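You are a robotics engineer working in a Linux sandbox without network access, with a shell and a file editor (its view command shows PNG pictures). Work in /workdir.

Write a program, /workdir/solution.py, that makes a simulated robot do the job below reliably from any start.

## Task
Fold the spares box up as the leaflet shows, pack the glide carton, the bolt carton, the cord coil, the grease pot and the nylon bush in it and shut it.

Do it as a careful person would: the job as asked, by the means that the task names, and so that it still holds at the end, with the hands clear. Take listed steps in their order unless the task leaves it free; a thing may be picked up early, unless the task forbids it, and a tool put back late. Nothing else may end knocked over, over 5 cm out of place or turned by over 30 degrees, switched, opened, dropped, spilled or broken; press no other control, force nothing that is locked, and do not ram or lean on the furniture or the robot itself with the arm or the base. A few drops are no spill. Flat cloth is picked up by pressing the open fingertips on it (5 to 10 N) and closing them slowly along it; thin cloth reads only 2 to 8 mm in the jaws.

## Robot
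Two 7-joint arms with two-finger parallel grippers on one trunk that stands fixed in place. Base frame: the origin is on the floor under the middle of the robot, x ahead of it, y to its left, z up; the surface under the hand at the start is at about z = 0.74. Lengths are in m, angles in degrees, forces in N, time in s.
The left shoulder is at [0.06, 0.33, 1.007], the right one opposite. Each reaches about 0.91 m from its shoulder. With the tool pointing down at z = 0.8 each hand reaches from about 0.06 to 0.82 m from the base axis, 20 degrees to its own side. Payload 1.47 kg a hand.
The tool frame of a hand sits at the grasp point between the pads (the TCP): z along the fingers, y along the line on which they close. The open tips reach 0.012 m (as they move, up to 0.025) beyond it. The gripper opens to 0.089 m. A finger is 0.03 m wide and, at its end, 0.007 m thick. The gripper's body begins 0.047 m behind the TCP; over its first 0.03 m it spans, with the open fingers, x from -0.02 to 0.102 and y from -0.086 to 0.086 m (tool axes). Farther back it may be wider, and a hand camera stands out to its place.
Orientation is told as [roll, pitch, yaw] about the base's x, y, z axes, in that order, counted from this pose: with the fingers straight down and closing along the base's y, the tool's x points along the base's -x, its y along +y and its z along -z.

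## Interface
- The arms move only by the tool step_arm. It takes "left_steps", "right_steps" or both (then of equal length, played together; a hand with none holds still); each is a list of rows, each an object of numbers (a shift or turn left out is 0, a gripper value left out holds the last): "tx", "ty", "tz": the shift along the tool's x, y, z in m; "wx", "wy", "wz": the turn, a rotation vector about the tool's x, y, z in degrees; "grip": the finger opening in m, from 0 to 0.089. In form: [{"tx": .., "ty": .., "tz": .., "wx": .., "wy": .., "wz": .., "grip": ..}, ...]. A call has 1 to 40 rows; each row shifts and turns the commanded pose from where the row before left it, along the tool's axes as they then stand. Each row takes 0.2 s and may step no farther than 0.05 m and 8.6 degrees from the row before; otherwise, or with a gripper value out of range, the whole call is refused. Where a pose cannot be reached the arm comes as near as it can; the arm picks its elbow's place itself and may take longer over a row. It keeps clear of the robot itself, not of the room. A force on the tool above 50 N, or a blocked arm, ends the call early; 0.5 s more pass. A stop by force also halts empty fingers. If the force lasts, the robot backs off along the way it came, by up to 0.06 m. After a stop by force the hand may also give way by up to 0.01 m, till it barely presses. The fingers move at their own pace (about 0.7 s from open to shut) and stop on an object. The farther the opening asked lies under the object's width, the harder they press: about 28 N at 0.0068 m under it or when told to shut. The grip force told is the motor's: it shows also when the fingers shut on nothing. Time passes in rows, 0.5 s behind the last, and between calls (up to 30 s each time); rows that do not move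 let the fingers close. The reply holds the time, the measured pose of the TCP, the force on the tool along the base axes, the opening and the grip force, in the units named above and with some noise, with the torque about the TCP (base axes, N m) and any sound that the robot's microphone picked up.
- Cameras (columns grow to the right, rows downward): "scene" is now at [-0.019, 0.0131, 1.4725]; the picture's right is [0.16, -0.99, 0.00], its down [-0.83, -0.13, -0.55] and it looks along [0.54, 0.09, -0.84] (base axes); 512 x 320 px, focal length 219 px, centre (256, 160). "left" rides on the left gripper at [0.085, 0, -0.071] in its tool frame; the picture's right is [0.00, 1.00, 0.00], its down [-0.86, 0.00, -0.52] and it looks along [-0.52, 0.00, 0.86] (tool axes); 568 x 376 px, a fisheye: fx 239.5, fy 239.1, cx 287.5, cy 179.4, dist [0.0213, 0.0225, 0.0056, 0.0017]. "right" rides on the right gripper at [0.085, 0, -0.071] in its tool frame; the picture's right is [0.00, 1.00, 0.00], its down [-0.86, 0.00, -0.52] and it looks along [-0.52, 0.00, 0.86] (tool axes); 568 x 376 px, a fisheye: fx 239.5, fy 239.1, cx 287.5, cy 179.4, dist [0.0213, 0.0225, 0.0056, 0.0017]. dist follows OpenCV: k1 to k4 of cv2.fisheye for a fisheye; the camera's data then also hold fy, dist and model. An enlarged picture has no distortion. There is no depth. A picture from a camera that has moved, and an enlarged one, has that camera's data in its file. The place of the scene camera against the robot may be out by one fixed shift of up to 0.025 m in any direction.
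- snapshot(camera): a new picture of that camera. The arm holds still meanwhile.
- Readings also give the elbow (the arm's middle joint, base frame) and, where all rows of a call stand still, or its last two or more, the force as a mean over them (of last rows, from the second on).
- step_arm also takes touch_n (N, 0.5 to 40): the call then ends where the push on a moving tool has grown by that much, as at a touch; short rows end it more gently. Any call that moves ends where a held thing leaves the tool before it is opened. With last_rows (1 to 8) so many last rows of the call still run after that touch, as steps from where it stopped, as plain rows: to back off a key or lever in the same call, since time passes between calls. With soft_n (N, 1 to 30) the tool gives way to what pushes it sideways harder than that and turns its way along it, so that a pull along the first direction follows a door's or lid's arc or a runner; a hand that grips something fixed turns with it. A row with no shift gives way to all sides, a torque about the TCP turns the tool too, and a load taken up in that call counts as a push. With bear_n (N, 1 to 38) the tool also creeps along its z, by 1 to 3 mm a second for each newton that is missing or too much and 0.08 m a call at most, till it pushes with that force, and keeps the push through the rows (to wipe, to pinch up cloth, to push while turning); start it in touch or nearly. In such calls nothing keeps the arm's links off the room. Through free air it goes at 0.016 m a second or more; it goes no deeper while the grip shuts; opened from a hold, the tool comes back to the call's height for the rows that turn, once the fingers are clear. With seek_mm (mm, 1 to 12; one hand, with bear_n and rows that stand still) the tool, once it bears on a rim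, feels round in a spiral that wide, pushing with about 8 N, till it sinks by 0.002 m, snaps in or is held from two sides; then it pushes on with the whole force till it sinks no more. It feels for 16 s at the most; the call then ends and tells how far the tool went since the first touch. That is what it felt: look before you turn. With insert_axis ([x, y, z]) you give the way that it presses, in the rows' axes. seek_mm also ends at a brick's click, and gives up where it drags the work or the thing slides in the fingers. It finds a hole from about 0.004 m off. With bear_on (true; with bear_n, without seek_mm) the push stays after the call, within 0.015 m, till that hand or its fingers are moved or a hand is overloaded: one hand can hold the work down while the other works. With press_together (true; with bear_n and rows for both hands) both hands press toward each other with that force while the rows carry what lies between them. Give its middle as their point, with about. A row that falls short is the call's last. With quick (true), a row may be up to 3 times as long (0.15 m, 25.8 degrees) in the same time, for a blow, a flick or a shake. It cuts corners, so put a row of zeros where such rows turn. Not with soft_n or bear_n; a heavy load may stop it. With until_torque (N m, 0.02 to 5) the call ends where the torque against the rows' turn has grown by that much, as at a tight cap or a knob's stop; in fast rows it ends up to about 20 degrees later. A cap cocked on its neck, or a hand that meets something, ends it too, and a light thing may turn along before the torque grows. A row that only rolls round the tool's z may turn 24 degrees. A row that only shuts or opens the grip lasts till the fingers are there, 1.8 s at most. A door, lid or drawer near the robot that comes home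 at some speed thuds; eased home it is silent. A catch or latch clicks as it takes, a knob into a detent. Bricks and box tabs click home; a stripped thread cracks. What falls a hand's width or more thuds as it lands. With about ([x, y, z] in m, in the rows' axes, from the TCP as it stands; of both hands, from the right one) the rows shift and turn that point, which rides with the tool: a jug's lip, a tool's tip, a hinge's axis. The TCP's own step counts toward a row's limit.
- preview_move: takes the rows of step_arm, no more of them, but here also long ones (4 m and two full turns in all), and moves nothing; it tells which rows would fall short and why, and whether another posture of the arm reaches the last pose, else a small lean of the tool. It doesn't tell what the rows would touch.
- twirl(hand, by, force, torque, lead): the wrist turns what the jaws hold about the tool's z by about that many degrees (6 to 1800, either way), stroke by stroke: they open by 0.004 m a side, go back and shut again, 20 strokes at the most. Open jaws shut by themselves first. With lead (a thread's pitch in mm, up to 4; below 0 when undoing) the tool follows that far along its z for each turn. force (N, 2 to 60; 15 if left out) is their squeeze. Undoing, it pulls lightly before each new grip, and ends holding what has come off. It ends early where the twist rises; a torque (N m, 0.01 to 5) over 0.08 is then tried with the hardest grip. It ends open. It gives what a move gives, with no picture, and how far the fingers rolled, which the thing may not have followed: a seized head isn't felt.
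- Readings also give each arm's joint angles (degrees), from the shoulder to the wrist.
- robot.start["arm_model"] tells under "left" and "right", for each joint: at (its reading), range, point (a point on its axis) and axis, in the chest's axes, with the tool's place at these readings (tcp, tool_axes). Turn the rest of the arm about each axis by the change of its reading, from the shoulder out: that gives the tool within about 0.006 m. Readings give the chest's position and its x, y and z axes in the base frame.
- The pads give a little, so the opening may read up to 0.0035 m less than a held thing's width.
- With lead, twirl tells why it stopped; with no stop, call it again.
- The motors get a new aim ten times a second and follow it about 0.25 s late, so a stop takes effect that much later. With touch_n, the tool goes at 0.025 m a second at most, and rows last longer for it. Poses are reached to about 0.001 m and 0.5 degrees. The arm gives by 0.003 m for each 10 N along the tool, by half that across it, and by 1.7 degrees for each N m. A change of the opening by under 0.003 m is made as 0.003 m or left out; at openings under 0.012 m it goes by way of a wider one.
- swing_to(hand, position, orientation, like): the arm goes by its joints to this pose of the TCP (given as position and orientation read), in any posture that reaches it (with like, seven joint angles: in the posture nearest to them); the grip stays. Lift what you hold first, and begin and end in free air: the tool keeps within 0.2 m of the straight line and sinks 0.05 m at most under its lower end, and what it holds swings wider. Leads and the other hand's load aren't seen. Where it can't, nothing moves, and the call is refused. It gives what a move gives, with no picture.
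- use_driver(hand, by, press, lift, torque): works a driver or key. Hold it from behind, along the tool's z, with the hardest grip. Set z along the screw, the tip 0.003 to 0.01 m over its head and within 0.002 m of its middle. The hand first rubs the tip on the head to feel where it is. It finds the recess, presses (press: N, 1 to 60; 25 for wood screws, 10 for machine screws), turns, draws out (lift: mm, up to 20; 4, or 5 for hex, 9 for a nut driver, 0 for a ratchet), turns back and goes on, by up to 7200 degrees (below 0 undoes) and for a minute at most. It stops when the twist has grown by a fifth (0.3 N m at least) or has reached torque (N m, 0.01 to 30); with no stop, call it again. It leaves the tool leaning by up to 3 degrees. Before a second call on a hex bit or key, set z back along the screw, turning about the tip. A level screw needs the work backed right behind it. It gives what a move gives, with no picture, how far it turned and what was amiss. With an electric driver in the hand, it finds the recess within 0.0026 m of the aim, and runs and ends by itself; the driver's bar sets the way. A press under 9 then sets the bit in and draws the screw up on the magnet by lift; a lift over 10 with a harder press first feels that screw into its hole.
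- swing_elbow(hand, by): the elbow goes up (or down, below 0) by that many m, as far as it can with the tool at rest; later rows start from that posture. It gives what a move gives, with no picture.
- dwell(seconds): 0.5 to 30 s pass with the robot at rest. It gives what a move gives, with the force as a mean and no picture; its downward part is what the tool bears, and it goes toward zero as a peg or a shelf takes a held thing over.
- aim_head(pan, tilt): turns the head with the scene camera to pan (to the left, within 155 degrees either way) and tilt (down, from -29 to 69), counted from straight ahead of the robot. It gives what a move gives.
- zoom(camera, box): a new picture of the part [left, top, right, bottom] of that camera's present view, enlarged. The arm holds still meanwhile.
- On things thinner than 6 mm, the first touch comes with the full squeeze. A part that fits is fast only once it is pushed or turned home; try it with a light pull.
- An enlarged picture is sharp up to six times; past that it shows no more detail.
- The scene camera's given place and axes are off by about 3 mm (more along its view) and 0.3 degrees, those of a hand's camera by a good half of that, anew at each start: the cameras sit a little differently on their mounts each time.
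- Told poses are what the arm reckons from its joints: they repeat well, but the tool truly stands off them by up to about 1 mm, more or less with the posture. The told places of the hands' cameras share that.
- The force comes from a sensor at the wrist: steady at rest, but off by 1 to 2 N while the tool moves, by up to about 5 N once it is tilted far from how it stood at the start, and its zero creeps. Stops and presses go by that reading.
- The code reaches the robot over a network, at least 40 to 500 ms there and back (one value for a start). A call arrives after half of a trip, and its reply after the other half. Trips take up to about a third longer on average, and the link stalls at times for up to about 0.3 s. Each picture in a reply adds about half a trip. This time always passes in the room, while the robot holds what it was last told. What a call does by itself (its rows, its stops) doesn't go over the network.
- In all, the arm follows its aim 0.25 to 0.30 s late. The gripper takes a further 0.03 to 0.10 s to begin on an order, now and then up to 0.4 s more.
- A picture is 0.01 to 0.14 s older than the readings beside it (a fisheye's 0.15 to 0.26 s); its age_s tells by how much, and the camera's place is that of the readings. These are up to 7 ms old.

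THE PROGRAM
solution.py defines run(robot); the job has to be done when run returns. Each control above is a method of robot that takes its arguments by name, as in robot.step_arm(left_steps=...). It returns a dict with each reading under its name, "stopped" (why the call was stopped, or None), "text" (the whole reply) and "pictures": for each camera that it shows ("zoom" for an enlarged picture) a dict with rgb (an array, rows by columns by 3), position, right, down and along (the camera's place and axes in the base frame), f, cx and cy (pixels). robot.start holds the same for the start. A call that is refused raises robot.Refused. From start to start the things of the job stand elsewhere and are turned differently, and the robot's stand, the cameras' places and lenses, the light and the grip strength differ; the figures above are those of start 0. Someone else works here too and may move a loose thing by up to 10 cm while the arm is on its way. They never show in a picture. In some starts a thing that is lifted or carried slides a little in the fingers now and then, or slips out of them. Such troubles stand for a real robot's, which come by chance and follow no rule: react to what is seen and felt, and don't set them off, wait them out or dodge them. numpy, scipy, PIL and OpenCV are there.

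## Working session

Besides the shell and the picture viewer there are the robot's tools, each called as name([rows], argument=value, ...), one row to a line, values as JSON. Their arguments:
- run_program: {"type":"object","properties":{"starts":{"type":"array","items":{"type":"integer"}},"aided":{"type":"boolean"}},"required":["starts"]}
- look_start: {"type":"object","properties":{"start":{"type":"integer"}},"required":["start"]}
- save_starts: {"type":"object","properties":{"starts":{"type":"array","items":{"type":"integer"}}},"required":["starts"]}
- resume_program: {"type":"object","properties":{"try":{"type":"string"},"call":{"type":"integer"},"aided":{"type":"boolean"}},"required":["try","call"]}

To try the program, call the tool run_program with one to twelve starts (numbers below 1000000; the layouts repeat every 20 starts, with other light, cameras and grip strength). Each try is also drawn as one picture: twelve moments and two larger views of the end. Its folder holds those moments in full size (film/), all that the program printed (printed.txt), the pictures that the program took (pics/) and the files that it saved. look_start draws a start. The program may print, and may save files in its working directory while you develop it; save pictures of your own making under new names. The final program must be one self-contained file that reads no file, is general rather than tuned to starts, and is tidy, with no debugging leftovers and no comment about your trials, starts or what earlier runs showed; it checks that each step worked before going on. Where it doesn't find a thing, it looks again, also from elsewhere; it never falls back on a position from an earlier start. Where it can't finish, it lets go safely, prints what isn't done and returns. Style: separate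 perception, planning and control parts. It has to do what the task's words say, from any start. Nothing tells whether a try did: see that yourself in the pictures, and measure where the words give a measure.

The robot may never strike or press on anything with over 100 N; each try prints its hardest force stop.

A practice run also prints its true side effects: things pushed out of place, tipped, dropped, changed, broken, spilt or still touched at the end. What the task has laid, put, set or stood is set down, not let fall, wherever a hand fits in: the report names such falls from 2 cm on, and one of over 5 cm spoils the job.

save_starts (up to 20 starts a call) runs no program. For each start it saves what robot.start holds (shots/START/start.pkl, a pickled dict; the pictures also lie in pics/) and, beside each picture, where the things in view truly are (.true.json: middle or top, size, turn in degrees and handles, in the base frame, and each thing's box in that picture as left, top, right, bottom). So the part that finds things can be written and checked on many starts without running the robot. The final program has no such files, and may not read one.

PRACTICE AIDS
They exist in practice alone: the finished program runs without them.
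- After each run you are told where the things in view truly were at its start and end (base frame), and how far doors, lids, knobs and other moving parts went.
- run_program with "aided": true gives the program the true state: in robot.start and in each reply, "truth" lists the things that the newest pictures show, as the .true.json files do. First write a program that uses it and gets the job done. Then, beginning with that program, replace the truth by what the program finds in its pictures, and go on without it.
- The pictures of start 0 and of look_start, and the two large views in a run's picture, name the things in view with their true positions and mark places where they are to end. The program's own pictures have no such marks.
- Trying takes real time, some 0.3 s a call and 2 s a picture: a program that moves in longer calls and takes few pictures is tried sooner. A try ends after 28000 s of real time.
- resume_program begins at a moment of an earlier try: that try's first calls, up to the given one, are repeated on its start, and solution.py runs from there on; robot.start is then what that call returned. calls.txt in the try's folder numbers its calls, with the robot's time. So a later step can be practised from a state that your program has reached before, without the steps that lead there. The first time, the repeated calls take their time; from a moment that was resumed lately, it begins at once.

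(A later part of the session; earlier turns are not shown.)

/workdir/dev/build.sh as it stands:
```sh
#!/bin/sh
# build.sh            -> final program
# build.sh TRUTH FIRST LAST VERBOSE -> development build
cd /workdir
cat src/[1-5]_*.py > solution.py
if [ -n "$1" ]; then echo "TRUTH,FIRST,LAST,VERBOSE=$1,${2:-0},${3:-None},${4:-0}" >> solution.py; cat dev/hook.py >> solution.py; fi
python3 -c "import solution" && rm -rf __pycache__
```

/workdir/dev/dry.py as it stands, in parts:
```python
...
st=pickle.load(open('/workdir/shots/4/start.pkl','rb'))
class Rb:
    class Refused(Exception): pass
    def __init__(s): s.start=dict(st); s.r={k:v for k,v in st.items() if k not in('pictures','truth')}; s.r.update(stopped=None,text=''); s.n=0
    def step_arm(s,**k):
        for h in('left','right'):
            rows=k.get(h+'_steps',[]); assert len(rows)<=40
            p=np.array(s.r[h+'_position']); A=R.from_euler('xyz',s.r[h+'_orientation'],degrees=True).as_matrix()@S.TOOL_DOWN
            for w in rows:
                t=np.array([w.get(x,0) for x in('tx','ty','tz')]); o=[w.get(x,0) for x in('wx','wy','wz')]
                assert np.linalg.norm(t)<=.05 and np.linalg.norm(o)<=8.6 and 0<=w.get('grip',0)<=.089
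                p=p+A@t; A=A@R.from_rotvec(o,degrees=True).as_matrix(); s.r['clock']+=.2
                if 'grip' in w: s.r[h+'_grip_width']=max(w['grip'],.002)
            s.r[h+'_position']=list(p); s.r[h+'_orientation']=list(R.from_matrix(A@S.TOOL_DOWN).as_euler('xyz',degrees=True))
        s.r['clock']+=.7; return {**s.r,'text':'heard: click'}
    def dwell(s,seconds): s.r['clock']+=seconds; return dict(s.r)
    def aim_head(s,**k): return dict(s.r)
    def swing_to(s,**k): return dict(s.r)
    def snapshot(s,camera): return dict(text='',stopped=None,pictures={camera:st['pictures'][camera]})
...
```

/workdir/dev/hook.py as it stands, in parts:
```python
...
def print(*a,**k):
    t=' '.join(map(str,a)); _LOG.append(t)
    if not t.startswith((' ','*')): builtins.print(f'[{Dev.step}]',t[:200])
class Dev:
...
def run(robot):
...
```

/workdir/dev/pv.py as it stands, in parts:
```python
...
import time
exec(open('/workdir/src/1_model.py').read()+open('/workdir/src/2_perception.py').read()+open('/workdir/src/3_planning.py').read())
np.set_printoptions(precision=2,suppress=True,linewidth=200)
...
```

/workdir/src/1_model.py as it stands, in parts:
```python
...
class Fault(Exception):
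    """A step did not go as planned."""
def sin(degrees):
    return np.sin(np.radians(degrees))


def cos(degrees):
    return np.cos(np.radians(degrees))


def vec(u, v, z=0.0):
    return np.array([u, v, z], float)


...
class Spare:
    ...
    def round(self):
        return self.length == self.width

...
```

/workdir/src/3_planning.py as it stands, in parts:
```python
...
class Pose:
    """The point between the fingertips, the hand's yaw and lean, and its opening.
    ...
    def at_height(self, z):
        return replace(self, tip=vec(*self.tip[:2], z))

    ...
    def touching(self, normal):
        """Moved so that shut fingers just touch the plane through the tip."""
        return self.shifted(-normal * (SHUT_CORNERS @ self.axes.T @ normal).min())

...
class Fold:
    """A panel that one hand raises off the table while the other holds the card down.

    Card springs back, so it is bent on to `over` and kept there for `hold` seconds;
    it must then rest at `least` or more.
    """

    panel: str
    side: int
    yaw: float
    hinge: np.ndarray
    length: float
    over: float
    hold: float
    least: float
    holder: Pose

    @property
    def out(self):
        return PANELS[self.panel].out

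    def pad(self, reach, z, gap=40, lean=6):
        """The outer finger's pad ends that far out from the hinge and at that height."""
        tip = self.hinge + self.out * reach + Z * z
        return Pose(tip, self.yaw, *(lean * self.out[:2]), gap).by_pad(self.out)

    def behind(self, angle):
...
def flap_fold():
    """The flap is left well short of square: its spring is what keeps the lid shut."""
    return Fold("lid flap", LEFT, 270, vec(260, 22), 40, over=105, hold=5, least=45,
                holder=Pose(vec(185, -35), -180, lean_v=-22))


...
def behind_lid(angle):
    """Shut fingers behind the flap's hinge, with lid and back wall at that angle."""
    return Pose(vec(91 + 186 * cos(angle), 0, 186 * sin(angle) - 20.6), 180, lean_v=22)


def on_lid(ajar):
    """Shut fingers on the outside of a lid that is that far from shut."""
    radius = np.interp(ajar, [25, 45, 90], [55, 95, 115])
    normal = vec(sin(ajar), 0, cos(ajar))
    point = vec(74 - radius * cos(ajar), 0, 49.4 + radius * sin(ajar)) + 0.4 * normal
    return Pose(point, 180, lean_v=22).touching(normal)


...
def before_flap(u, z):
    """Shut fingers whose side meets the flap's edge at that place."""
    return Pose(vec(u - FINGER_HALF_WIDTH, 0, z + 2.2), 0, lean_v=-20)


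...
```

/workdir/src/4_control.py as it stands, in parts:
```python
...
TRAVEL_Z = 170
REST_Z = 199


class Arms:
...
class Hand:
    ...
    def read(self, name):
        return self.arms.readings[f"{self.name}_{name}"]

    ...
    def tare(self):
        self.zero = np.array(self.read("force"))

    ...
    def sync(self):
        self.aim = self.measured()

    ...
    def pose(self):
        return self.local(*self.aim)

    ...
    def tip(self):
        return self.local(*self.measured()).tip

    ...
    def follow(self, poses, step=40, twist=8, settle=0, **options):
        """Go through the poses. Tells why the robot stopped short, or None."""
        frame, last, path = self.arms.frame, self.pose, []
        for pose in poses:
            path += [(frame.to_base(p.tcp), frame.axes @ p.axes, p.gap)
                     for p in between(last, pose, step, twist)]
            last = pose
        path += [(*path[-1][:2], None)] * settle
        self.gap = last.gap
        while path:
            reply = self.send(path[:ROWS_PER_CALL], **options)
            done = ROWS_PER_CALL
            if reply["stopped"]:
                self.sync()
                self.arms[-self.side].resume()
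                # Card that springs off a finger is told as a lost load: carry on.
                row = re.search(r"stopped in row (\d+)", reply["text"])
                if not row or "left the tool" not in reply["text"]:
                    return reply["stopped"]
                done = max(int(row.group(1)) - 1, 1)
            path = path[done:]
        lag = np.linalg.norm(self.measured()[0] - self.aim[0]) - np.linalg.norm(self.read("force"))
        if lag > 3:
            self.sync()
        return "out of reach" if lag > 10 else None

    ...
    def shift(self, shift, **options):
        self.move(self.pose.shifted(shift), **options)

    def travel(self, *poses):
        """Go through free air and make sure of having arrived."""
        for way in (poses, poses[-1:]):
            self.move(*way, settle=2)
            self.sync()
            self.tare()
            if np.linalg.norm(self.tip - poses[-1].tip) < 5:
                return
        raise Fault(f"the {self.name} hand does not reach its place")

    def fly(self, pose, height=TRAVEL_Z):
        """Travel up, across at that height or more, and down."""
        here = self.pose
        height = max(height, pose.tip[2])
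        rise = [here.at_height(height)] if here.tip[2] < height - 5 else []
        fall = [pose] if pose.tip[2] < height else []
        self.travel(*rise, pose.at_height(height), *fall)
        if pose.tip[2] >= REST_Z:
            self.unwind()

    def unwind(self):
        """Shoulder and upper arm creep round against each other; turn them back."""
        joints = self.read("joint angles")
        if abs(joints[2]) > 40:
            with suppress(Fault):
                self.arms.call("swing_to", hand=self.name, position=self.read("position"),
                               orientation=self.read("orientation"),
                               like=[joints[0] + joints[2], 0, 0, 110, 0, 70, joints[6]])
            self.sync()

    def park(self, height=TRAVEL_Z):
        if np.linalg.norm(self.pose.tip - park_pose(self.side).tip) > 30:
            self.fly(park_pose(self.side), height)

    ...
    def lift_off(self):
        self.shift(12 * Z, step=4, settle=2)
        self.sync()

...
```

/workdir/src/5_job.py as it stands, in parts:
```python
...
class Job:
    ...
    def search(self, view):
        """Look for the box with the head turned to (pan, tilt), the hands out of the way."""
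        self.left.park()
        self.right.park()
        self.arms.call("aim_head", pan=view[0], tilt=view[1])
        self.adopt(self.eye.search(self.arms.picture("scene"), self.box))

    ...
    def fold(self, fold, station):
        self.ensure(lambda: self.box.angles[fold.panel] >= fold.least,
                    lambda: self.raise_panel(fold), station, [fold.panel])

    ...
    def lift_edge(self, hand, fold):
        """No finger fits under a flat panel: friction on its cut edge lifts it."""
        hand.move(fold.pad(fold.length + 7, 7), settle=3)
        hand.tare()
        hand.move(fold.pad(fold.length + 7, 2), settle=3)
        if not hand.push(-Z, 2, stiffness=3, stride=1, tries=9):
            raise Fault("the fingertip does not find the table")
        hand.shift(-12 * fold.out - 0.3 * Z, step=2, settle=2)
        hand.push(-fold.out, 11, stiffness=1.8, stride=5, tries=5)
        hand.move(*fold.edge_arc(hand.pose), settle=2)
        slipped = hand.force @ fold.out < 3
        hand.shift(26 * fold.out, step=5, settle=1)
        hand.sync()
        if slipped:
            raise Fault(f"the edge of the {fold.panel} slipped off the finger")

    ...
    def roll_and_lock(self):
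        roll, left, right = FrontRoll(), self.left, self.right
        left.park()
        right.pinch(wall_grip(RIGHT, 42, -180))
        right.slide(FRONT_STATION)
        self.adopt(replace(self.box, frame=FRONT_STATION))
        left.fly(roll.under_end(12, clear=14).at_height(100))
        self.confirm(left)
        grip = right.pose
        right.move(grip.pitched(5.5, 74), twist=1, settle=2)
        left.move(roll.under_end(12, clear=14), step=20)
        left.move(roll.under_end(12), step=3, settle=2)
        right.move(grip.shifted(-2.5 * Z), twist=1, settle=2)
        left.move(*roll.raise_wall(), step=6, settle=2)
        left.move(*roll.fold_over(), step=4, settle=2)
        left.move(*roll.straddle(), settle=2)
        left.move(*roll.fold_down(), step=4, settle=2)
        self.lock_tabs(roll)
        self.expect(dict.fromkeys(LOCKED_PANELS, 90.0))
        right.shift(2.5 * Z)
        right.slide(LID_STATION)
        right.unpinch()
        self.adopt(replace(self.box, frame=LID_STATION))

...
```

```bash
cd /workdir
tail -32 runs/048_start8/log.txt | cut -c1-170; echo; awk '/\* lay the lid/,0' runs/048_start0/log.txt | cut -c1-150;  awk '/\* fold the lid flap/,0' runs/048_start14/log.txt | cut -c1-150
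```

```text
    mv 146 L[-31.7  19.4  50.2] F[-0.8 -0.2  4.2] w0.0/22N
    mv 147 L[-52.7  20.7  38.3] F[-1.7  0.2 -0.2] w48.6/3N
    mv 148 L[-63.9  19.9  20.5] F[-2.  -0.8  3.4] w21.3/5N
    mv 149 L[-65.3  20.4   9.5] F[1.  0.9 2.6] w19.2/16N
    mv 150 L[-68.7  20.    9.7] F[-4.8  0.7  6.4] w11.2/18N
    mv 151 L[-69.2  20.6  13. ] F[-2.7  0.  -5. ] w9.1/28N
    mv 152 L[-68.1  20.3   9.6] F[-4.6  0.4  1.6] w9.5/28N
    mv 153 L[-66.3  20.8  11.9] F[-0.1  0.5  0.2] w36.4/0N
    mv 154 L[-66.8  20.8  84. ] F[-0.1  0.3 -0.2] w36.4/0N
    mv 155 L[-65.9  20.7  83.9] F[ 0.2  0.4 -0.1] w0.0/22N
    mv 156 L[-66.7  19.6  58.3] F[ 0.  -0.3  0. ] w0.0/21N
    mv 157 L[-67.1  19.6  54. ] F[-0.7 -0.2  0.2] w0.0/21N
   158 ['heard: click, click']
    mv 158 L[-66.5  19.2  51.8] F[-1.3  0.2  5.1] w0.0/22N
    mv 159 L[-65.6  19.3  51.4] F[-4.5  0.8 14. ] w0.0/22N
    mv 160 L[-65.2  19.4  50.5] F[-8.8  2.3 24.6] w0.0/22N
    mv 161 L[-65.1  19.4  50.5] F[-8.5  2.4 24.4] w0.0/22N
    mv 162 L[-65.   19.4  50.4] F[-10.1   2.8  26.9] w0.0/22N
  push True L[-65.   19.4  50.4] F[-10.1   2.8  26.9] w0.0/22N
    mv 163 L[-66.6  19.2  81.5] F[-0.4 -0.3  0.3] w0.0/21N
    mv 164 R[ 42.3 -86.5  12.9] F[0.8 0.  0.9] w2.8/25N
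    mv 165 R[ 41.9 -86.6  12.8] F[ 0.1 -0.4 -0.2] w2.8/25N
  slid R[ 41.9 -86.6  12.8] F[ 0.1 -0.4 -0.2] w2.8/25N
    mv 166 R[ 42.1 -86.6  13.7] F[ 0.6 -0.2 -0.3] w24.1/0N
  grip (24,) R[ 42.1 -86.6  13.7] F[ 0.6 -0.2 -0.3] w24.1/0N
  STOP 167 stopped in row 5 (left hand): the force on the tool passed its limit at 50 N (the readings are from after the stop); the commanded pose is now the measured one
Stopped: the right hand was stopped: stopped in row 5 (left hand): the force on the tool passed its limit at 50 N (the readings are from after the stop); the commanded po
Not done: roll and lock the front wall; fold up the back wall; lay the lid on the table; fold the lid flap; fold the left lid wing; fold the right lid wing; set the tray 
    mv 168 R[  -0.8 -252.3  204.1] F[ 0.6 -0.1 -0.2] w39.9/0N
    mv 169 R[  -0.5 -249.7  210. ] F[-0.3 -0.2 -0.2] w39.9/0N
    mv 170 L[  0.4 250.4 210.3] F[-0.3 -0.4  0.1] w39.9/0N
robot time 463.5 calls 170 pics 15 real 583

* lay the lid on the table
    mv 189 L[118.1  -1.3 129.1] F[-0.2 -0.4  0.2] w0.0/20N
    mv 191 L[174.    0.4   4.4] F[-0.3 -0.2  0.1] w0.0/20N
    mv 192 L[173.4  -0.1 104.3] F[-0.1 -0.4 -0.2] w0.0/20N
    mv 193 L[149.9  10.5 249.6] F[-0.3 -0.2 -0.3] w80.1/0N
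  [194 567s] (420.6,186.0,-0.5)R LS90 RS90 LFE90 RFE90 LBE96 RBE97 FW89 WT90 IW90 BW39 ag0.83
     truth None
* fold the lid flap
    mv 195 L[287.5  21.6 101.7] F[0.2 0.1 0.3] w39.9/0N
    mv 196 R[185.5 -35.8  88.4] F[ 0.  -0.2 -0.5] w0.0/22N
    mv 197 R[185.9 -34.3  11.9] F[ 0.  -0.1  0.1] w0.0/22N
    mv 199 R[185.8 -34.2   3.9] F[-1.9 -1.6  5. ] w0.0/22N
    mv 200 R[186.5 -33.7   3.4] F[-2.7 -2.7  8.6] w0.0/22N
    mv 201 R[186.6 -33.7   3.1] F[-3.7 -3.1 12.7] w0.0/22N
    mv 202 R[186.6 -33.5   2.9] F[-6.7 -5.7 18.2] w0.0/22N
    mv 203 R[186.6 -33.5   3. ] F[-3.5 -2.9 19.2] w0.0/22N
    mv 204 R[186.8 -33.4   2.8] F[-4.9 -4.1 21.9] w0.0/22N
    mv 205 R[186.8 -33.4   2.8] F[-4.1 -2.7 23.5] w0.0/23N
    mv 206 R[186.8 -33.4   2.8] F[-2.4 -1.6 22.7] w0.0/22N
    mv 208 L[286.5  21.5   9.2] F[ 0.2  0.  -0.5] w39.9/0N
    mv 209 L[286.7  22.1   4.3] F[-0.1  0.1  0.3] w39.9/0N
    mv 210 L[286.7  22.1   4.3] F[-0.1  0.1  0.3] w39.9/0N
    mv 211 L[287.   22.2   3. ] F[-0.3 -0.2  0.7] w39.9/0N
    mv 212 L[286.7  22.1   3.4] F[-0.2  0.1  0.1] w39.9/0N
    mv 213 L[287.1  22.    2.8] F[-0.5  0.7  3.1] w39.9/0N
    mv 214 L[287.   22.    2.9] F[-0.5  0.7  3.2] w39.9/0N
    mv 215 L[287.   21.9   2.9] F[0.2 0.7 2.2] w39.9/0N
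  push True L[287.   21.9   2.9] F[0.2 0.7 2.2] w39.9/0N
    mv 216 L[279.5  21.8   4.2] F[ 9.2 -0.7  0.5] w41.7/5N
    mv 217 L[279.2  22.    4.2] F[10.8 -0.4  0.2] w42.0/5N
  push True L[279.2  22.    4.2] F[10.8 -0.4  0.2] w42.0/5N
    mv 218 L[264.7  21.8  27.9] F[0.1 0.1 0.3] w39.9/0N
    mv 219 L[290.2  22.3  28.4] F[ 0.  -0.3  0.2] w39.9/0N
Trying again: the edge of the lid flap slipped off the finger.
While letting go: the right hand was stopped: out of reach.
While letting go: the left hand was stopped: out of reach.
Stopped: the left hand was stopped: out of reach.
Not done: fold the lid flap; fold the left lid wing; fold the right lid wing; set the tray down again; pack the spares; shut the lid.
    mv 223 L[  0.3 250.6 210.6] F[0.2 0.  0.2] w39.9/0N
robot time 627.3 calls 223 pics 21 real 835
* fold the lid flap
    mv 195 L[288.   21.4 102.7] F[-0.1 -0.3  0. ] w40.0/0N
    mv 196 R[184.  -33.7  90.3] F[-0.1  0.4  1.1] w0.0/20N
    mv 197 R[185.4 -35.1  11.9] F[-0.  -0.1 -0.2] w0.0/21N
    mv 199 R[186.5 -35.4   4. ] F[-2.1 -1.4  5.1] w0.0/20N
    mv 200 R[186.4 -35.3   3.9] F[-3.1 -2.8  9.1] w0.0/20N
    mv 201 R[186.5 -35.2   3.6] F[-5.4 -3.6 13.7] w0.0/20N
    mv 202 R[186.6 -35.1   3.5] F[-4.8 -4.1 17.4] w0.0/20N
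    mv 203 R[186.5 -35.2   3.3] F[-5.8 -3.9 19.9] w0.0/20N
    mv 204 R[186.5 -35.1   3.3] F[-3.5 -2.6 21.1] w0.0/20N
    mv 205 R[186.6 -35.1   3.2] F[-5.2 -3.8 23.7] w0.0/20N
    mv 206 R[186.5 -35.1   3.3] F[-3.2 -1.7 24.2] w0.0/20N
    mv 208 L[286.7  22.2   9.1] F[-0.1  0.1 -0.2] w40.0/0N
    mv 209 L[286.4  22.3   4.6] F[0.  0.1 0.2] w40.0/0N
    mv 210 L[287.   22.3   3.9] F[ 0.2 -0.   0.1] w40.0/0N
    mv 211 L[286.7  22.2   3.5] F[0.1 0.1 0.4] w40.0/0N
    mv 212 L[287.6  22.3   3.2] F[-0.5  0.6  3.1] w40.0/0N
    mv 213 L[287.5  22.3   3.2] F[-0.6  0.6  3. ] w40.0/0N
    mv 214 L[287.2  22.4   3.4] F[-0.7  0.6  2.3] w40.0/0N
  push True L[287.2  22.4   3.4] F[-0.7  0.6  2.3] w40.0/0N
    mv 215 L[278.9  22.4   3.4] F[ 9.5 -0.8  0.3] w42.0/5N
    mv 216 L[278.7  22.4   3.8] F[10.2 -0.8  0.1] w42.0/5N
  push True L[278.7  22.4   3.8] F[10.2 -0.8  0.1] w42.0/5N
    mv 217 L[267.9  22.5  30.4] F[ 6.7 -0.5  1.6] w41.2/4N
    mv 218 L[290.6  22.2  28. ] F[-0.1  0.1  0.1] w40.0/0N
    mv 219 L[286.1  21.9   5.3] F[0.1 0.2 0.5] w44.0/0N
    mv 220 L[243.3  21.8  35.2] F[ 2.7  0.4 -0.3] w22.0/1N
    mv 222 L[281.3  22.1 100.9] F[-0.  -0.1 -0.7] w36.4/0N
    mv 223 R[185.8 -35.8   3.8] F[3.4 3.7 9.3] w0.0/20N
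    mv 224 R[  -2.1 -250.9  205.6] F[ 0.1 -0.3 -0.8] w40.0/0N
Stopped: the left hand was stopped: out of reach.
Not done: fold the lid flap; fold the left lid wing; fold the right lid wing; set the tray down again; pack the spares; shut the lid.
    mv 226 L[ -0.1 251.  210.3] F[ 0.2 -0.   0.1] w40.4/0N
  swing left [-24.799999999999983, 0, 0, 110, 0, 70, -38.5] [-15.1, -18.5, -1.3, 134.4, -0.4, 64.2, -15.6]
robot time 629.4 calls 227 pics 21 real 875
```

```bash
cd /workdir && cat > dev/edges.py <<'E'
import sys,re,glob
for f in sorted(sum((glob.glob(f'/workdir/runs/{a}*/log.txt') for a in sys.argv[1:]),[])):
    L=open(f).read().split('\n'); o=f.split('/')[-2]; step=''; P=[]
    for i,l in enumerate(L):
        if l.startswith('*'): step=l[-10:]
        if l.startswith('  push') and ('side' in step or 'flap' in step or 'wing' in step):
            n=[float(x) for x in re.findall(r'-?\d+\.?\d*',l)]; P.append(n)
            if len(P)==2:
                m=[float(x) for x in re.findall(r'-?\d+\.?\d*',L[i+1])][1:]
                o+=f" |{step[:7]} dz{P[1][2]-P[0][2]:+.1f} Fz{P[1][5]:+.1f} end{max(abs(m[3]),abs(m[4])):.0f}"; P=[]
    print(o)
E
python3 dev/edges.py 044 048; grep -h "ag0\|truth" runs/048_start3/log.txt | cut -c1-140 | tail -18; grep -h swing runs/048*/log.txt | cut -c1-150 | head -20;  awk '/\* fold the lid flap/,0' runs/048_start3/log.txt | tail -12| cut -c1-150
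```

```text
044_start0 | left s dz-0.6 Fz+6.9 end11 |right s dz-0.6 Fz+7.2 end11
044_start12 | left s dz-0.2 Fz+3.5 end10 |right s dz-0.7 Fz+7.5 end10
044_start18 | left s dz-0.4 Fz+5.7 end10 |right s dz-0.3 Fz+4.9 end10
044_start4 | left s dz-0.1 Fz+0.0 end9 |right s dz-0.5 Fz+7.0 end10
044_start7 | left s dz+0.5 Fz-0.3 end9 |right s dz-0.4 Fz+7.0 end11
044_start9 | left s dz-0.4 Fz+7.6 end10 |right s dz-0.3 Fz+7.3 end11
048_start0 | left s dz-0.4 Fz+7.9 end11 |right s dz-0.4 Fz+6.5 end11 |e lid f dz+1.3 Fz+0.2 end0
048_start14 | left s dz-0.7 Fz+5.7 end10 |right s dz-0.6 Fz+5.2 end11 |e lid f dz+0.4 Fz+0.1 end7
048_start3 | left s dz-0.2 Fz+2.9 end11 |right s dz-0.4 Fz+5.4 end10 |e lid f dz+1.3 Fz+0.5 end7
048_start8 | left s dz-0.4 Fz+1.4 end10 |right s dz-0.9 Fz+7.0 end11
  [13 31s] (476.6,170.3,-2.2)  ag0.89
     truth (476.0,170.4,-2.0) 
  [45 133s] (475.4,168.6,-2.2) LS78 ag0.88
     truth (475.0,168.7,-1.9) LS77
  [52 153s] (458.9,178.7,-0.2) LS78 ag0.85
     truth (458.8,179.4,-0.3) LS79
  [79 248s] (457.1,178.8,-0.1) LS78 RS75 ag0.85
     truth (457.0,179.7,0.1) LS79 RS74
  [104 323s] (457.0,179.1,-0.2) LS78 RS75 RFE95 RBE101 ag0.85
     truth (456.8,179.9,-0.1) LS79 RS77 RFE94 RBE99
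  [133 404s] (456.4,178.7,-0.3) LS78 RS75 LFE98 RFE95 LBE95 RBE101 ag0.85
     truth (456.0,178.5,-0.2) LS79 RS77 LFE96 RFE94 LBE94 RBE99
  [168 502s] (420.7,185.6,-0.3) LS90 RS90 LFE90 RFE90 LBE95 RBE101 FW89 WT90 IW90 ag0.98
     truth (420.0,185.8,0.0) LS89 RS90 LFE90 RFE90 LBE94 RBE98 FW89 WT89 IW90
  [185 566s] (420.9,185.7,-0.6) LS90 RS90 LFE90 RFE90 LBE95 RBE101 FW89 WT90 IW90 BW43 ag0.93
     truth (419.9,185.2,-0.3) LS89 RS91 LFE90 RFE90 LBE94 RBE98 FW89 WT89 IW90 BW43
  [191 581s] (421.8,185.7,-0.4)R LS90 RS90 LFE90 RFE90 LBE95 RBE101 FW89 WT90 IW90 BW39 ag0.87
     truth None
  swing right [35.3, 0, 0, 110, 0, 70, 38.2] [35.0, 1.0, -1.9, 114.6, -0.4, 64.1, 33.1]
  swing left [13.0, 0, 0, 110, 0, 70, 98.1] [14.6, -6.7, 3.2, 117.9, 0.2, 68.9, 107.6]
  swing left [12.800000000000004, 0, 0, 110, 0, 70, 97.8] [14.0, -6.4, 3.6, 117.5, 0.4, 69.2, 107.4]
  swing left [-24.799999999999983, 0, 0, 110, 0, 70, -38.5] [-15.1, -18.5, -1.3, 134.4, -0.4, 64.2, -15.6]
  swing right [34.400000000000006, 0, 0, 110, 0, 70, 36.3] [24.3, 1.1, 8.9, 114.7, -0.3, 64.0, 33.4]
  swing left [6.299999999999997, 0, 0, 110, 0, 70, 87.0] [2.2, -6.4, 14.7, 117.2, 2.0, 69.4, 106.1]
  swing left [-6.0, 0, 0, 110, 0, 70, 6.1] [3.0, -11.9, -16.0, 128.1, -3.5, 62.9, -11.3]
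    mv 214 L[267.5  23.3  28.8] F[ 7.3 -0.3  1.6] w41.2/4N
    mv 215 L[289.8  22.3  26.5] F[-0.   0.3  0.2] w39.5/0N
    mv 216 L[286.2  21.4   5.6] F[-0.2 -0.1  0. ] w43.7/0N
    mv 217 L[244.3  21.7  35.3] F[ 2.7 -0.7  0.1] w22.1/1N
    mv 219 L[282.1  22.  102.3] F[-0.1 -0.  -0.2] w35.6/0N
    mv 220 R[184.6 -35.1   4. ] F[3.2 3.7 8.7] w0.0/23N
    mv 221 R[  -1.6 -251.7  203.9] F[ 0.3  0.5 -0.3] w40.0/0N
    mv 222 R[   0.6 -249.7  210.6] F[-0.1 -0.2  0. ] w40.0/0N
Stopped: the left hand was stopped: out of reach.
Not done: fold the lid flap; fold the left lid wing; fold the right lid wing; set the tray down again; pack the spares; shut the lid.
    mv 224 L[ -0.3 249.3 210.8] F[-0.   0.1  0.1] w39.5/0N
robot time 660.6 calls 224 pics 21 real 877
```

```bash
cd /workdir && python3 - <<'E'
p='src/4_control.py'; s=open(p).read()
a=s.index('    def travel(self'); b=s.index('    def unwind')
s=s[:a]+'''    def travel(self, *poses):
        """Go through free air and make sure of having arrived."""
        for way in (poses, poses[-1:]):
            stopped = self.follow(way, settle=2)
            if stopped not in (None, OUT_OF_REACH):
                break
            self.sync()
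            self.tare()
            if np.linalg.norm(self.tip - poses[-1].tip) < 5:
                return
        raise Fault(f"the {self.name} hand does not reach its place: {stopped}")

    def fly(self, pose, height=TRAVEL_Z):
        """Travel up, across at that height or more, and down."""
        here = self.pose
        rise = [here.at_height(height)] if here.tip[2] < height - 5 else []
        across = [pose.at_height(height)] if pose.tip[2] < height else []
        self.travel(*rise, *across, pose)
        if pose.tip[2] >= REST_Z:
            self.unwind()

'''+s[b:]
s=s.replace('return "out of reach" if lag > 10 else None','return OUT_OF_REACH if lag > 10 else None')
s=s.replace("REST_Z = 199\n","REST_Z = 199\nOUT_OF_REACH = \"out of reach\"\n")
s=s.replace("self.shift(12 * Z, step=4, settle=2)\n        self.sync()","self.shift(30 * Z, step=6, settle=2)\n        self.sync()")
open(p,'w').write(s)
p='src/3_planning.py'; s=open(p).read()
s=s.replace('''    it must then rest at `least` or more.
    """''','''    it must then rest at `least` or more. The arm rides up as it presses on the panel's
    edge, which `dip` makes up for.
    """''')
s=s.replace("    holder: Pose\n\n","    holder: Pose\n    dip: float = 0.5\n\n")
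s=s.replace("holder=Pose(vec(185, -35), -180, lean_v=-22))","holder=Pose(vec(185, -35), -180, lean_v=-22), dip=2.5)")
open(p,'w').write(s)
p='src/5_job.py'; s=open(p).read()
s=s.replace("- 0.3 * Z, step=2","- fold.dip * Z, step=2")
s=s.replace('''        right.shift(2.5 * Z)
''','''        left.park()
        right.shift(2.5 * Z)
''')
open(p,'w').write(s)
p='dev/dry.py'; s=open(p).read()
s=s.replace("class Rb:","""from scipy.spatial import cKDTree
def blk(x,y,z): return np.array([(a,b,c) for a in np.linspace(*x,max(2,int((x[1]-x[0])/10))) for b in np.linspace(*y,max(2,int((y[1]-y[0])/10))) for c in np.linspace(*z,max(2,int((z[1]-z[0])/10)))])
BODY=np.concatenate([blk((-37,37),(-50,50),(-150,-47)),blk((-60,-35),(-25,25),(-118,-80)),blk((37,110),(-22,22),(-98,-62)),[(52*np.cos(a),52*np.sin(a),z) for a in np.arange(0,6.28,.3) for z in range(-330,-150,12)]])
def cloud(p,A,g):
    g*=1000; f=[blk((-15,15),sorted((s*g/2,s*(g/2+12))),(-16,24)) for s in(1,-1)]+[blk((-15,15),(-45-g*.45,45+g*.45),(-47,-35))]
    return p*1000+np.concatenate([BODY]+f)@A.T
NEAR={}
def check(s,h,p,A):
    o='left' if h=='right' else 'right'
    if np.linalg.norm(p-s.r[o+'_position'])>.3: return
    B=R.from_euler('xyz',s.r[o+'_orientation'],degrees=True).as_matrix()@S.TOOL_DOWN
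    d=cKDTree(cloud(np.array(s.r[o+'_position']),B,s.r[o+'_grip_width'])).query(cloud(p,A,s.r[h+'_grip_width']),distance_upper_bound=60)[0].min()
    if d<45:
        import traceback; f=[x for x in traceback.extract_stack() if x.name in vars(S.Job)][-1]; k=(S.Dev.step,f.name,f.line[:60]); NEAR[k]=min(NEAR.get(k,99),round(d))
class Rb:""")
s=s.replace("s.r['clock']+=.2\n","s.r['clock']+=.2\n                if 'near' in sys.argv: check(s,h,p,A)\n")
s+="for k,v in NEAR.items(): print(v,*k)\n"
open(p,'w').write(s)
E
sh dev/build.sh 0 0 None 2; python3 dev/dry.py near 2>&1 | tail -40 | cut -c1-200
```

```text
4 roll and lock the front wall roll_and_lock left.move(*roll.fold_over(), step=4, settle=2)
8 roll and lock the front wall roll_and_lock left.move(*roll.straddle(), settle=2)
30 roll and lock the front wall roll_and_lock left.move(*roll.fold_down(), step=4, settle=2)
24 roll and lock the front wall lock_tabs left.move(*roll.push_tabs(), step=3, settle=2)
30 roll and lock the front wall lock_tabs left.move(roll.squeeze(14, 9, gap=0), settle=3)
31 roll and lock the front wall lock_tabs left.move(roll.squeeze(12, 15, gap=0), step=1, settle=3)
31 roll and lock the front wall lock_tabs left.move(roll.squeeze(12, 9, gap=0), step=1, settle=3)
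30 roll and lock the front wall lock_tabs left.move(roll.squeeze(14, 12, gap=36), settle=3)
31 roll and lock the front wall lock_tabs left.move(left.pose.at_height(85))
30 roll and lock the front wall lock_tabs left.travel(roll.on_wall_top().at_height(85))
34 roll and lock the front wall lock_tabs left.move(roll.on_wall_top(), settle=2)
33 roll and lock the front wall lock_tabs left.shift(40 * Z, step=10)
33 roll and lock the front wall roll_and_lock left.park()
12 fold the lid flap hold_and_hover holder.hold(hold, newton)
15 fold the lid flap lift_edge hand.move(fold.pad(fold.length + 7, 7), settle=3)
12 fold the lid flap lift_edge hand.move(fold.pad(fold.length + 7, 2), settle=3)
10 fold the lid flap lift_edge hand.shift(-12 * fold.out - fold.dip * Z, step=2, settle=2)
5 fold the lid flap lift_edge hand.move(*fold.edge_arc(hand.pose), settle=2)
8 fold the lid flap lift_edge hand.shift(26 * fold.out, step=5, settle=1)
12 fold the lid flap raise_panel worker.move(fold.pad(beyond, 3, 44), step=10)
1 fold the lid flap raise_panel worker.move(*fold.bend(), step=4, settle=2)
5 fold the lid flap raise_panel worker.move(*fold.unbend())
26 fold the lid flap raise_panel holder.lift_off()
9 fold the lid flap survey self.right.park()
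39 fold the left lid wing lift_edge hand.move(*fold.edge_arc(hand.pose), settle=2)
42 fold the left lid wing lift_edge hand.shift(26 * fold.out, step=5, settle=1)
21 fold the left lid wing raise_panel worker.move(*fold.bend(), step=4, settle=2)
22 fold the left lid wing raise_panel worker.move(*fold.unbend())
39 fold the right lid wing lift_edge hand.move(*fold.edge_arc(hand.pose), settle=2)
42 fold the right lid wing lift_edge hand.shift(26 * fold.out, step=5, settle=1)
21 fold the right lid wing raise_panel worker.move(*fold.bend(), step=4, settle=2)
22 fold the right lid wing raise_panel worker.move(*fold.unbend())
32 pack the spares look_inside self.right.fly(Pose(vec(-45, 0, 130), -180, gap=80), height=
33 shut the lid tuck_lid right.move(before_flap(-90, 66), step=10)
7 shut the lid tuck_lid right.move(*[before_flap(u, z) for u, z in ((-82, 60), (-74,
3 shut the lid tuck_lid left.move(*[on_lid(a) for a in (20, 15, 11)], step=2, settle
5 shut the lid tuck_lid right.shift(vec(-25, 0, 2), step=5)
23 shut the lid tuck_lid left.move(on_lid(6), on_lid(2), step=2, settle=2)
23 shut the lid tuck_lid left.shift(30 * Z, step=3)
31 shut the lid tuck_lid right.shift(vec(-10, -60, 60))
```

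```bash
cd /workdir && python3 - <<'E'
p='src/3_planning.py'; s=open(p).read()
s=s.replace("Pose(vec(185, -35), -180, lean_v=-22)","Pose(vec(180, -45), -180, lean_v=-22)")
s=s.replace("- 20.6), 180, lean_v=22)","- 20.6), 180, lean_v=25)").replace("Pose(point, 180, lean_v=22).touching(normal)","Pose(point, 180, lean_v=25).touching(normal)")
s=s.replace("z + 2.2), 0, lean_v=-20)","z + 2.4), 0, lean_v=-24)")
open(p,'w').write(s)
p='src/5_job.py'; s=open(p).read()
s=s.replace("Pose(vec(-45, 0, 130), -180, gap=80)","Pose(vec(-45, -10, 130), -180, gap=80)")
open(p,'w').write(s)
E
sh dev/build.sh 0 0 None 2; python3 dev/dry.py near 2>&1 | awk '$1<15' | cut -c1-140
```

```text
12 fold up the left side raise_panel worker.move(*fold.bend(), step=4, settle=2)
12 fold up the right side raise_panel worker.move(*fold.bend(), step=4, settle=2)
9 fold in the right ears sweep_ears worker.move(*ear.leave(), step=10)
9 fold in the left ears sweep_ears worker.move(*ear.leave(), step=10)
4 roll and lock the front wall roll_and_lock left.move(*roll.fold_over(), step=4, settle=2)
8 roll and lock the front wall roll_and_lock left.move(*roll.straddle(), settle=2)
14 fold the lid flap lift_edge hand.move(*fold.edge_arc(hand.pose), settle=2)
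12 fold the lid flap raise_panel worker.move(*fold.bend(), step=4, settle=2)
12 fold the lid flap raise_panel worker.move(*fold.unbend())
9 shut the lid tuck_lid right.move(*[before_flap(u, z) for u, z in ((-82, 60), (-74,
6 shut the lid tuck_lid left.move(*[on_lid(a) for a in (20, 15, 11)], step=2, settle
10 shut the lid tuck_lid right.shift(vec(-25, 0, 2), step=5)
```

run_program(starts=[8,5,11], aided=true)

```text
start 8: the program ran to its end; ended at 1232 s after 515 calls; force stops 0; side effects: none; picture: runs/049_start8/film.png
truly, at the start (base frame, m): spares box middle [0.452, 0.189, 0.741], turned -102.0 degrees; glide carton middle [0.491, -0.051, 0.759], turned -88.0 degrees; spares box inside top [0.453, 0.189, 0.743], turned -102.0 degrees; bolt carton middle [0.494, -0.144, 0.759], turned -88.0 degrees; cord coil middle [0.577, -0.093, 0.758], turned -88.0 degrees; grease pot middle [0.406, -0.054, 0.759], turned -88.0 degrees; nylon bush middle [0.409, -0.144, 0.759], turned -88.0 degrees; spares box left back ear middle [0.57, 0.277, 0.741], turned to 0.0 degrees (shut 90.0, open 0.0); spares board middle [0.492, -0.096, 0.744], turned -88.0 degrees; spares box left side middle [0.474, 0.298, 0.741], turned to 0.0 degrees (shut 90.0, open 0.0); spares box left lid wing middle [0.662, 0.248, 0.741], turned to 0.0 degrees (shut 90.0, open 0.0); spares box back wall middle [0.548, 0.169, 0.741], turned to -0.0 degrees (shut 90.0, open 0.0); spares box lid middle [0.639, 0.15, 0.741], turned to -0.0 degrees (shut 90.0, open 0.0); spares box left front ear middle [0.376, 0.318, 0.741], turned to -0.0 degrees (shut 90.0, open 0.0); spares box lid flap middle [0.726, 0.132, 0.741], turned to 0.0 degrees (shut 90.0, open 0.0); spares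 box front wall middle [0.356, 0.209, 0.741], turned to -0.0 degrees (shut 90.0, open 0.0)
truly, at the end (base frame, m): spares box middle [0.416, 0.182, 0.741], turned -90.0 degrees; glide carton middle [0.491, -0.051, 0.759], turned -88.0 degrees; spares box inside top [0.418, 0.182, 0.743], turned -90.0 degrees; bolt carton middle [0.494, -0.144, 0.759], turned -88.0 degrees; cord coil middle [0.441, 0.184, 0.752], turned -88.0 degrees; grease pot middle [0.442, 0.231, 0.753], turned -88.0 degrees; nylon bush middle [0.409, -0.144, 0.759], turned -88.0 degrees; spares board middle [0.492, -0.096, 0.744], turned -88.0 degrees; spares box left side middle [0.416, 0.269, 0.766], turned to 89.1 degrees (shut 90.0, open 0.0); spares box right side middle [0.416, 0.096, 0.766], turned to 90.9 degrees (shut 90.0, open 0.0); spares box right lid wing middle [0.57, 0.102, 0.833], turned to 93.4 degrees (shut 90.0, open 0.0); spares box left lid wing middle [0.57, 0.263, 0.833], turned to 95.2 degrees (shut 90.0, open 0.0); spares box left back ear middle [0.485, 0.242, 0.766], turned to 93.5 degrees (shut 90.0, open 0.0); spares box right back ear middle [0.484, 0.123, 0.765], turned to 96.0 degrees (shut 90.0, open 0.0); spares box left front ear middle [0.345, 0.24, 0.766], turned to 89.6 degrees (shut 90.0, open 0.0); spares box wall top middle [0.345, 0.182, 0.79], turned to 89.3 degrees (shut 90.0, open 0.0)
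truly, parts that move: spares box left back ear turns from 90 (shut) to 0 (open) degrees: 0 at the start, 0 to 162.9 on the way, 93.5 at the end; spares box left side turns from 90 (shut) to 0 (open) degrees: 0 at the start, 0 to 132.1 on the way, 89.1 at the end; spares box left lid wing turns from 90 (shut) to 0 (open) degrees: 0 at the start, 0 to 158.8 on the way, 95.2 at the end; spares box back wall turns from 90 (shut) to 0 (open) degrees: -0 at the start, -1.1 to 90.7 on the way, 40.3 at the end; spares box lid turns from 90 (shut) to 0 (open) degrees: -0 at the start, -0.2 to 4.2 on the way, 0.2 at the end; spares box left front ear turns from 90 (shut) to 0 (open) degrees: -0 at the start, -0 to 159.5 on the way, 89.6 at the end; spares box lid flap turns from 90 (shut) to 0 (open) degrees: 0 at the start, 0 to 100.9 on the way, 57.3 at the end; spares box front wall turns from 90 (shut) to 0 (open) degrees: -0 at the start, -0 to 90.9 on the way, 89.4 at the end
[set the tray down again] Trying again: the box seems to have been moved.
[pack the spares] Trying again: the nylon bush is not where it was.
[pack the spares] Trying again: the cord coil is not where it was.
[pack the spares] Trying again: the cord coil is not where it was.
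[pack the spares] Trying again: the cord coil is not where it was.
[pack the spares] Trying again: the cord coil is not where it was.
[pack the spares] Trying again: the cord coil is not where it was.
[pack the spares] Trying again: the cord coil is not where it was.
[pack the spares] Trying again: the cord coil is not where it was.
[pack the spares] Trying again: the cord coil is not where it was.
[pack the spares] Trying again: the cord coil is not where it was.
[pack the spares] Trying again: the cord coil is not where it was.
[pack the spares] Stopped: not in the box: cord coil, nylon bush, glide carton, bolt carton.
[pack the spares] Not done: pack the spares; shut the lid.
[pack the spares] robot time 1231.8 calls 515 pics 98 real 1507

start 5: the program ran to its end; ended at 918 s after 326 calls; force stops 0; side effects: none; picture: runs/049_start5/film.png
truly, at the start (base frame, m): spares box middle [0.538, 0.222, 0.741], turned -77.0 degrees; glide carton middle [0.475, -0.053, 0.759], turned -95.0 degrees; spares box inside top [0.54, 0.223, 0.743], turned -77.0 degrees; bolt carton middle [0.467, -0.146, 0.759], turned -95.0 degrees; cord coil middle [0.556, -0.105, 0.758], turned -95.0 degrees; grease pot middle [0.39, -0.046, 0.759], turned -95.0 degrees; nylon bush middle [0.383, -0.136, 0.759], turned -95.0 degrees; spares box wall top middle [0.416, 0.194, 0.741], turned to -0.0 degrees (shut 90.0, open 0.0); spares box front wall middle [0.442, 0.2, 0.741], turned to -0.0 degrees (shut 90.0, open 0.0); spares box inner wall middle [0.389, 0.188, 0.741], turned to 0.0 degrees (shut 90.0, open 0.0); spares box right front ear middle [0.465, 0.092, 0.741], turned to -0.0 degrees (shut 90.0, open 0.0); spares box left front ear middle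 [0.416, 0.308, 0.741], turned to -0.0 degrees (shut 90.0, open 0.0); spares box right side middle [0.563, 0.114, 0.741], turned to 0.0 degrees (shut 90.0, open 0.0); spares board middle [0.471, -0.098, 0.744], turned -95.0 degrees; spares box left side middle [0.514, 0.33, 0.741], turned to 0.0 degrees (shut 90.0, open 0.0); spares box back wall middle [0.634, 0.244, 0.741], turned to -0.0 degrees (shut 90.0, open 0.0)
truly, at the end (base frame, m): spares box middle [0.435, 0.181, 0.787], turned -90.0 degrees; glide carton middle [0.475, -0.053, 0.759], turned -95.0 degrees; spares box inside top [0.438, 0.181, 0.787], turned -90.0 degrees; bolt carton middle [0.467, -0.146, 0.759], turned -95.0 degrees; cord coil middle [0.556, -0.105, 0.758], turned -95.0 degrees; grease pot middle [0.39, -0.046, 0.759], turned -95.0 degrees; nylon bush middle [0.383, -0.136, 0.759], turned -95.0 degrees; spares box right side middle [0.45, 0.095, 0.806], turned to 90.9 degrees (shut 90.0, open 0.0); spares box left side middle [0.45, 0.268, 0.806], turned to 89.1 degrees (shut 90.0, open 0.0); spares board middle [0.471, -0.098, 0.744], turned -95.0 degrees; spares box wall top middle [0.409, 0.181, 0.869], turned to 89.2 degrees (shut 90.0, open 0.0); spares box front wall middle [0.392, 0.181, 0.852], turned to 89.4 degrees (shut 90.0, open 0.0); spares box inner wall middle [0.397, 0.181, 0.848], turned to 89.9 degrees (shut 90.0, open 0.0); spares box right back ear middle [0.503, 0.122, 0.764], turned to 97.7 degrees (shut 90.0, open 0.0); spares box left back ear middle [0.504, 0.241, 0.765], turned to 96.6 degrees (shut 90.0, open 0.0); spares box left lid wing middle [0.614, 0.261, 0.76], turned to 96.8 degrees (shut 90.0, open 0.0)
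truly, parts that move: spares box wall top turns from 90 (shut) to 0 (open) degrees: -0 at the start, -0 to 96.9 on the way, 89.2 at the end; spares box front wall turns from 90 (shut) to 0 (open) degrees: -0 at the start, -0 to 90.8 on the way, 89.4 at the end; spares box inner wall turns from 90 (shut) to 0 (open) degrees: 0 at the start, 0 to 108 on the way, 89.9 at the end; spares box right front ear turns from 90 (shut) to 0 (open) degrees: -0 at the start, -0 to 161 on the way, 89.6 at the end; spares box left front ear turns from 90 (shut) to 0 (open) degrees: -0 at the start, -0 to 160 on the way, 89.6 at the end; spares box right side turns from 90 (shut) to 0 (open) degrees: 0 at the start, 0 to 127.7 on the way, 90.9 at the end; spares box left side turns from 90 (shut) to 0 (open) degrees: 0 at the start, 0 to 133.3 on the way, 89.1 at the end; spares box back wall turns from 90 (shut) to 0 (open) degrees: -0 at the start, -1.1 to 44.2 on the way, 38 at the end
[fold the left lid wing] Stopped: still not done after 4 tries.
[fold the left lid wing] Not done: fold the left lid wing; fold the right lid wing; set the tray down again; pack the spares; shut the lid.
[fold the left lid wing] robot time 918.0 calls 326 pics 30 real 1135

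start 11: the program ran to its end; ended at 855 s after 325 calls; force stops 1, the hardest at 50 N; side effects: none; picture: runs/049_start11/film.png
truly, at the start (base frame, m): spares box middle [0.561, 0.212, 0.741], turned -92.0 degrees; glide carton middle [0.474, -0.06, 0.759], turned -86.0 degrees; spares box inside top [0.563, 0.212, 0.743], turned -92.0 degrees; bolt carton middle [0.481, -0.153, 0.759], turned -86.0 degrees; cord coil middle [0.562, -0.098, 0.758], turned -86.0 degrees; grease pot middle [0.389, -0.066, 0.759], turned -86.0 degrees; nylon bush middle [0.396, -0.156, 0.759], turned -86.0 degrees; spares box inner wall middle [0.408, 0.217, 0.741], turned to 0.0 degrees (shut 90.0, open 0.0); spares box wall top middle [0.435, 0.216, 0.741], turned to -0.0 degrees (shut 90.0, open 0.0); spares box front wall middle [0.463, 0.215, 0.741], turned to -0.0 degrees (shut 90.0, open 0.0); spares board middle [0.477, -0.105, 0.744], turned -86.0 degrees; spares box left front ear middle [0.465, 0.326, 0.741], turned to -0.0 degrees (shut 90.0, open 0.0); spares box right front ear middle [0.457, 0.105, 0.741], turned to -0.0 degrees (shut 90.0, open 0.0); spares box left side middle [0.565, 0.322, 0.741], turned to 0.0 degrees (shut 90.0, open 0.0); spares box right side middle [0.557, 0.101, 0.741], turned to 0.0 degrees (shut 90.0, open 0.0); spares box back wall middle [0.659, 0.208, 0.741], turned to -0.0 degrees (shut 90.0, open 0.0)
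truly, at the end (base frame, m): spares box middle [0.432, 0.182, 0.787], turned -91.0 degrees; glide carton middle [0.474, -0.06, 0.759], turned -86.0 degrees; spares box inside top [0.434, 0.182, 0.787], turned -91.0 degrees; bolt carton middle [0.481, -0.153, 0.759], turned -86.0 degrees; cord coil middle [0.562, -0.098, 0.758], turned -86.0 degrees; grease pot middle [0.389, -0.066, 0.759], turned -86.0 degrees; nylon bush middle [0.396, -0.156, 0.759], turned -86.0 degrees; spares box right side middle [0.445, 0.095, 0.806], turned to 91.1 degrees (shut 90.0, open 0.0); spares box left side middle [0.448, 0.268, 0.806], turned to 89.1 degrees (shut 90.0, open 0.0); spares board middle [0.477, -0.105, 0.744], turned -86.0 degrees; spares box wall top middle [0.406, 0.182, 0.869], turned to 89.1 degrees (shut 90.0, open 0.0); spares box front wall middle [0.388, 0.183, 0.852], turned to 89.4 degrees (shut 90.0, open 0.0); spares box inner wall middle [0.394, 0.182, 0.848], turned to 90.1 degrees (shut 90.0, open 0.0); spares box right back ear middle [0.499, 0.121, 0.764], turned to 95.5 degrees (shut 90.0, open 0.0); spares box left back ear middle [0.502, 0.24, 0.764], turned to 94.7 degrees (shut 90.0, open 0.0); spares box right lid wing middle [0.608, 0.078, 0.742], turned to 0.4 degrees (shut 90.0, open 0.0)
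truly, parts that move: spares box inner wall turns from 90 (shut) to 0 (open) degrees: 0 at the start, 0 to 109.2 on the way, 90.1 at the end; spares box wall top turns from 90 (shut) to 0 (open) degrees: -0 at the start, -0 to 97.9 on the way, 89.1 at the end; spares box front wall turns from 90 (shut) to 0 (open) degrees: -0 at the start, -0 to 90.8 on the way, 89.4 at the end; spares box left front ear turns from 90 (shut) to 0 (open) degrees: -0 at the start, -0 to 159.3 on the way, 89.6 at the end; spares box right front ear turns from 90 (shut) to 0 (open) degrees: -0 at the start, -0 to 159.3 on the way, 89.6 at the end; spares box left side turns from 90 (shut) to 0 (open) degrees: 0 at the start, 0 to 132.1 on the way, 89.1 at the end; spares box right side turns from 90 (shut) to 0 (open) degrees: 0 at the start, 0 to 131.8 on the way, 91.1 at the end; spares box back wall turns from 90 (shut) to 0 (open) degrees: -0 at the start, -1.1 to 44.1 on the way, 38.2 at the end
[fold the left lid wing] Trying again: the left hand was stopped: stopped in row 10 (left hand): the force on the tool passed its limit at 50 N (the readings are from after the stop); the commanded pose is now the measured on
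[fold the left lid wing] Stopped: still not done after 4 tries.
[fold the left lid wing] Not done: fold the left lid wing; fold the right lid wing; set the tray down again; pack the spares; shut the lid.
[fold the left lid wing] robot time 854.8 calls 325 pics 30 real 1087
```

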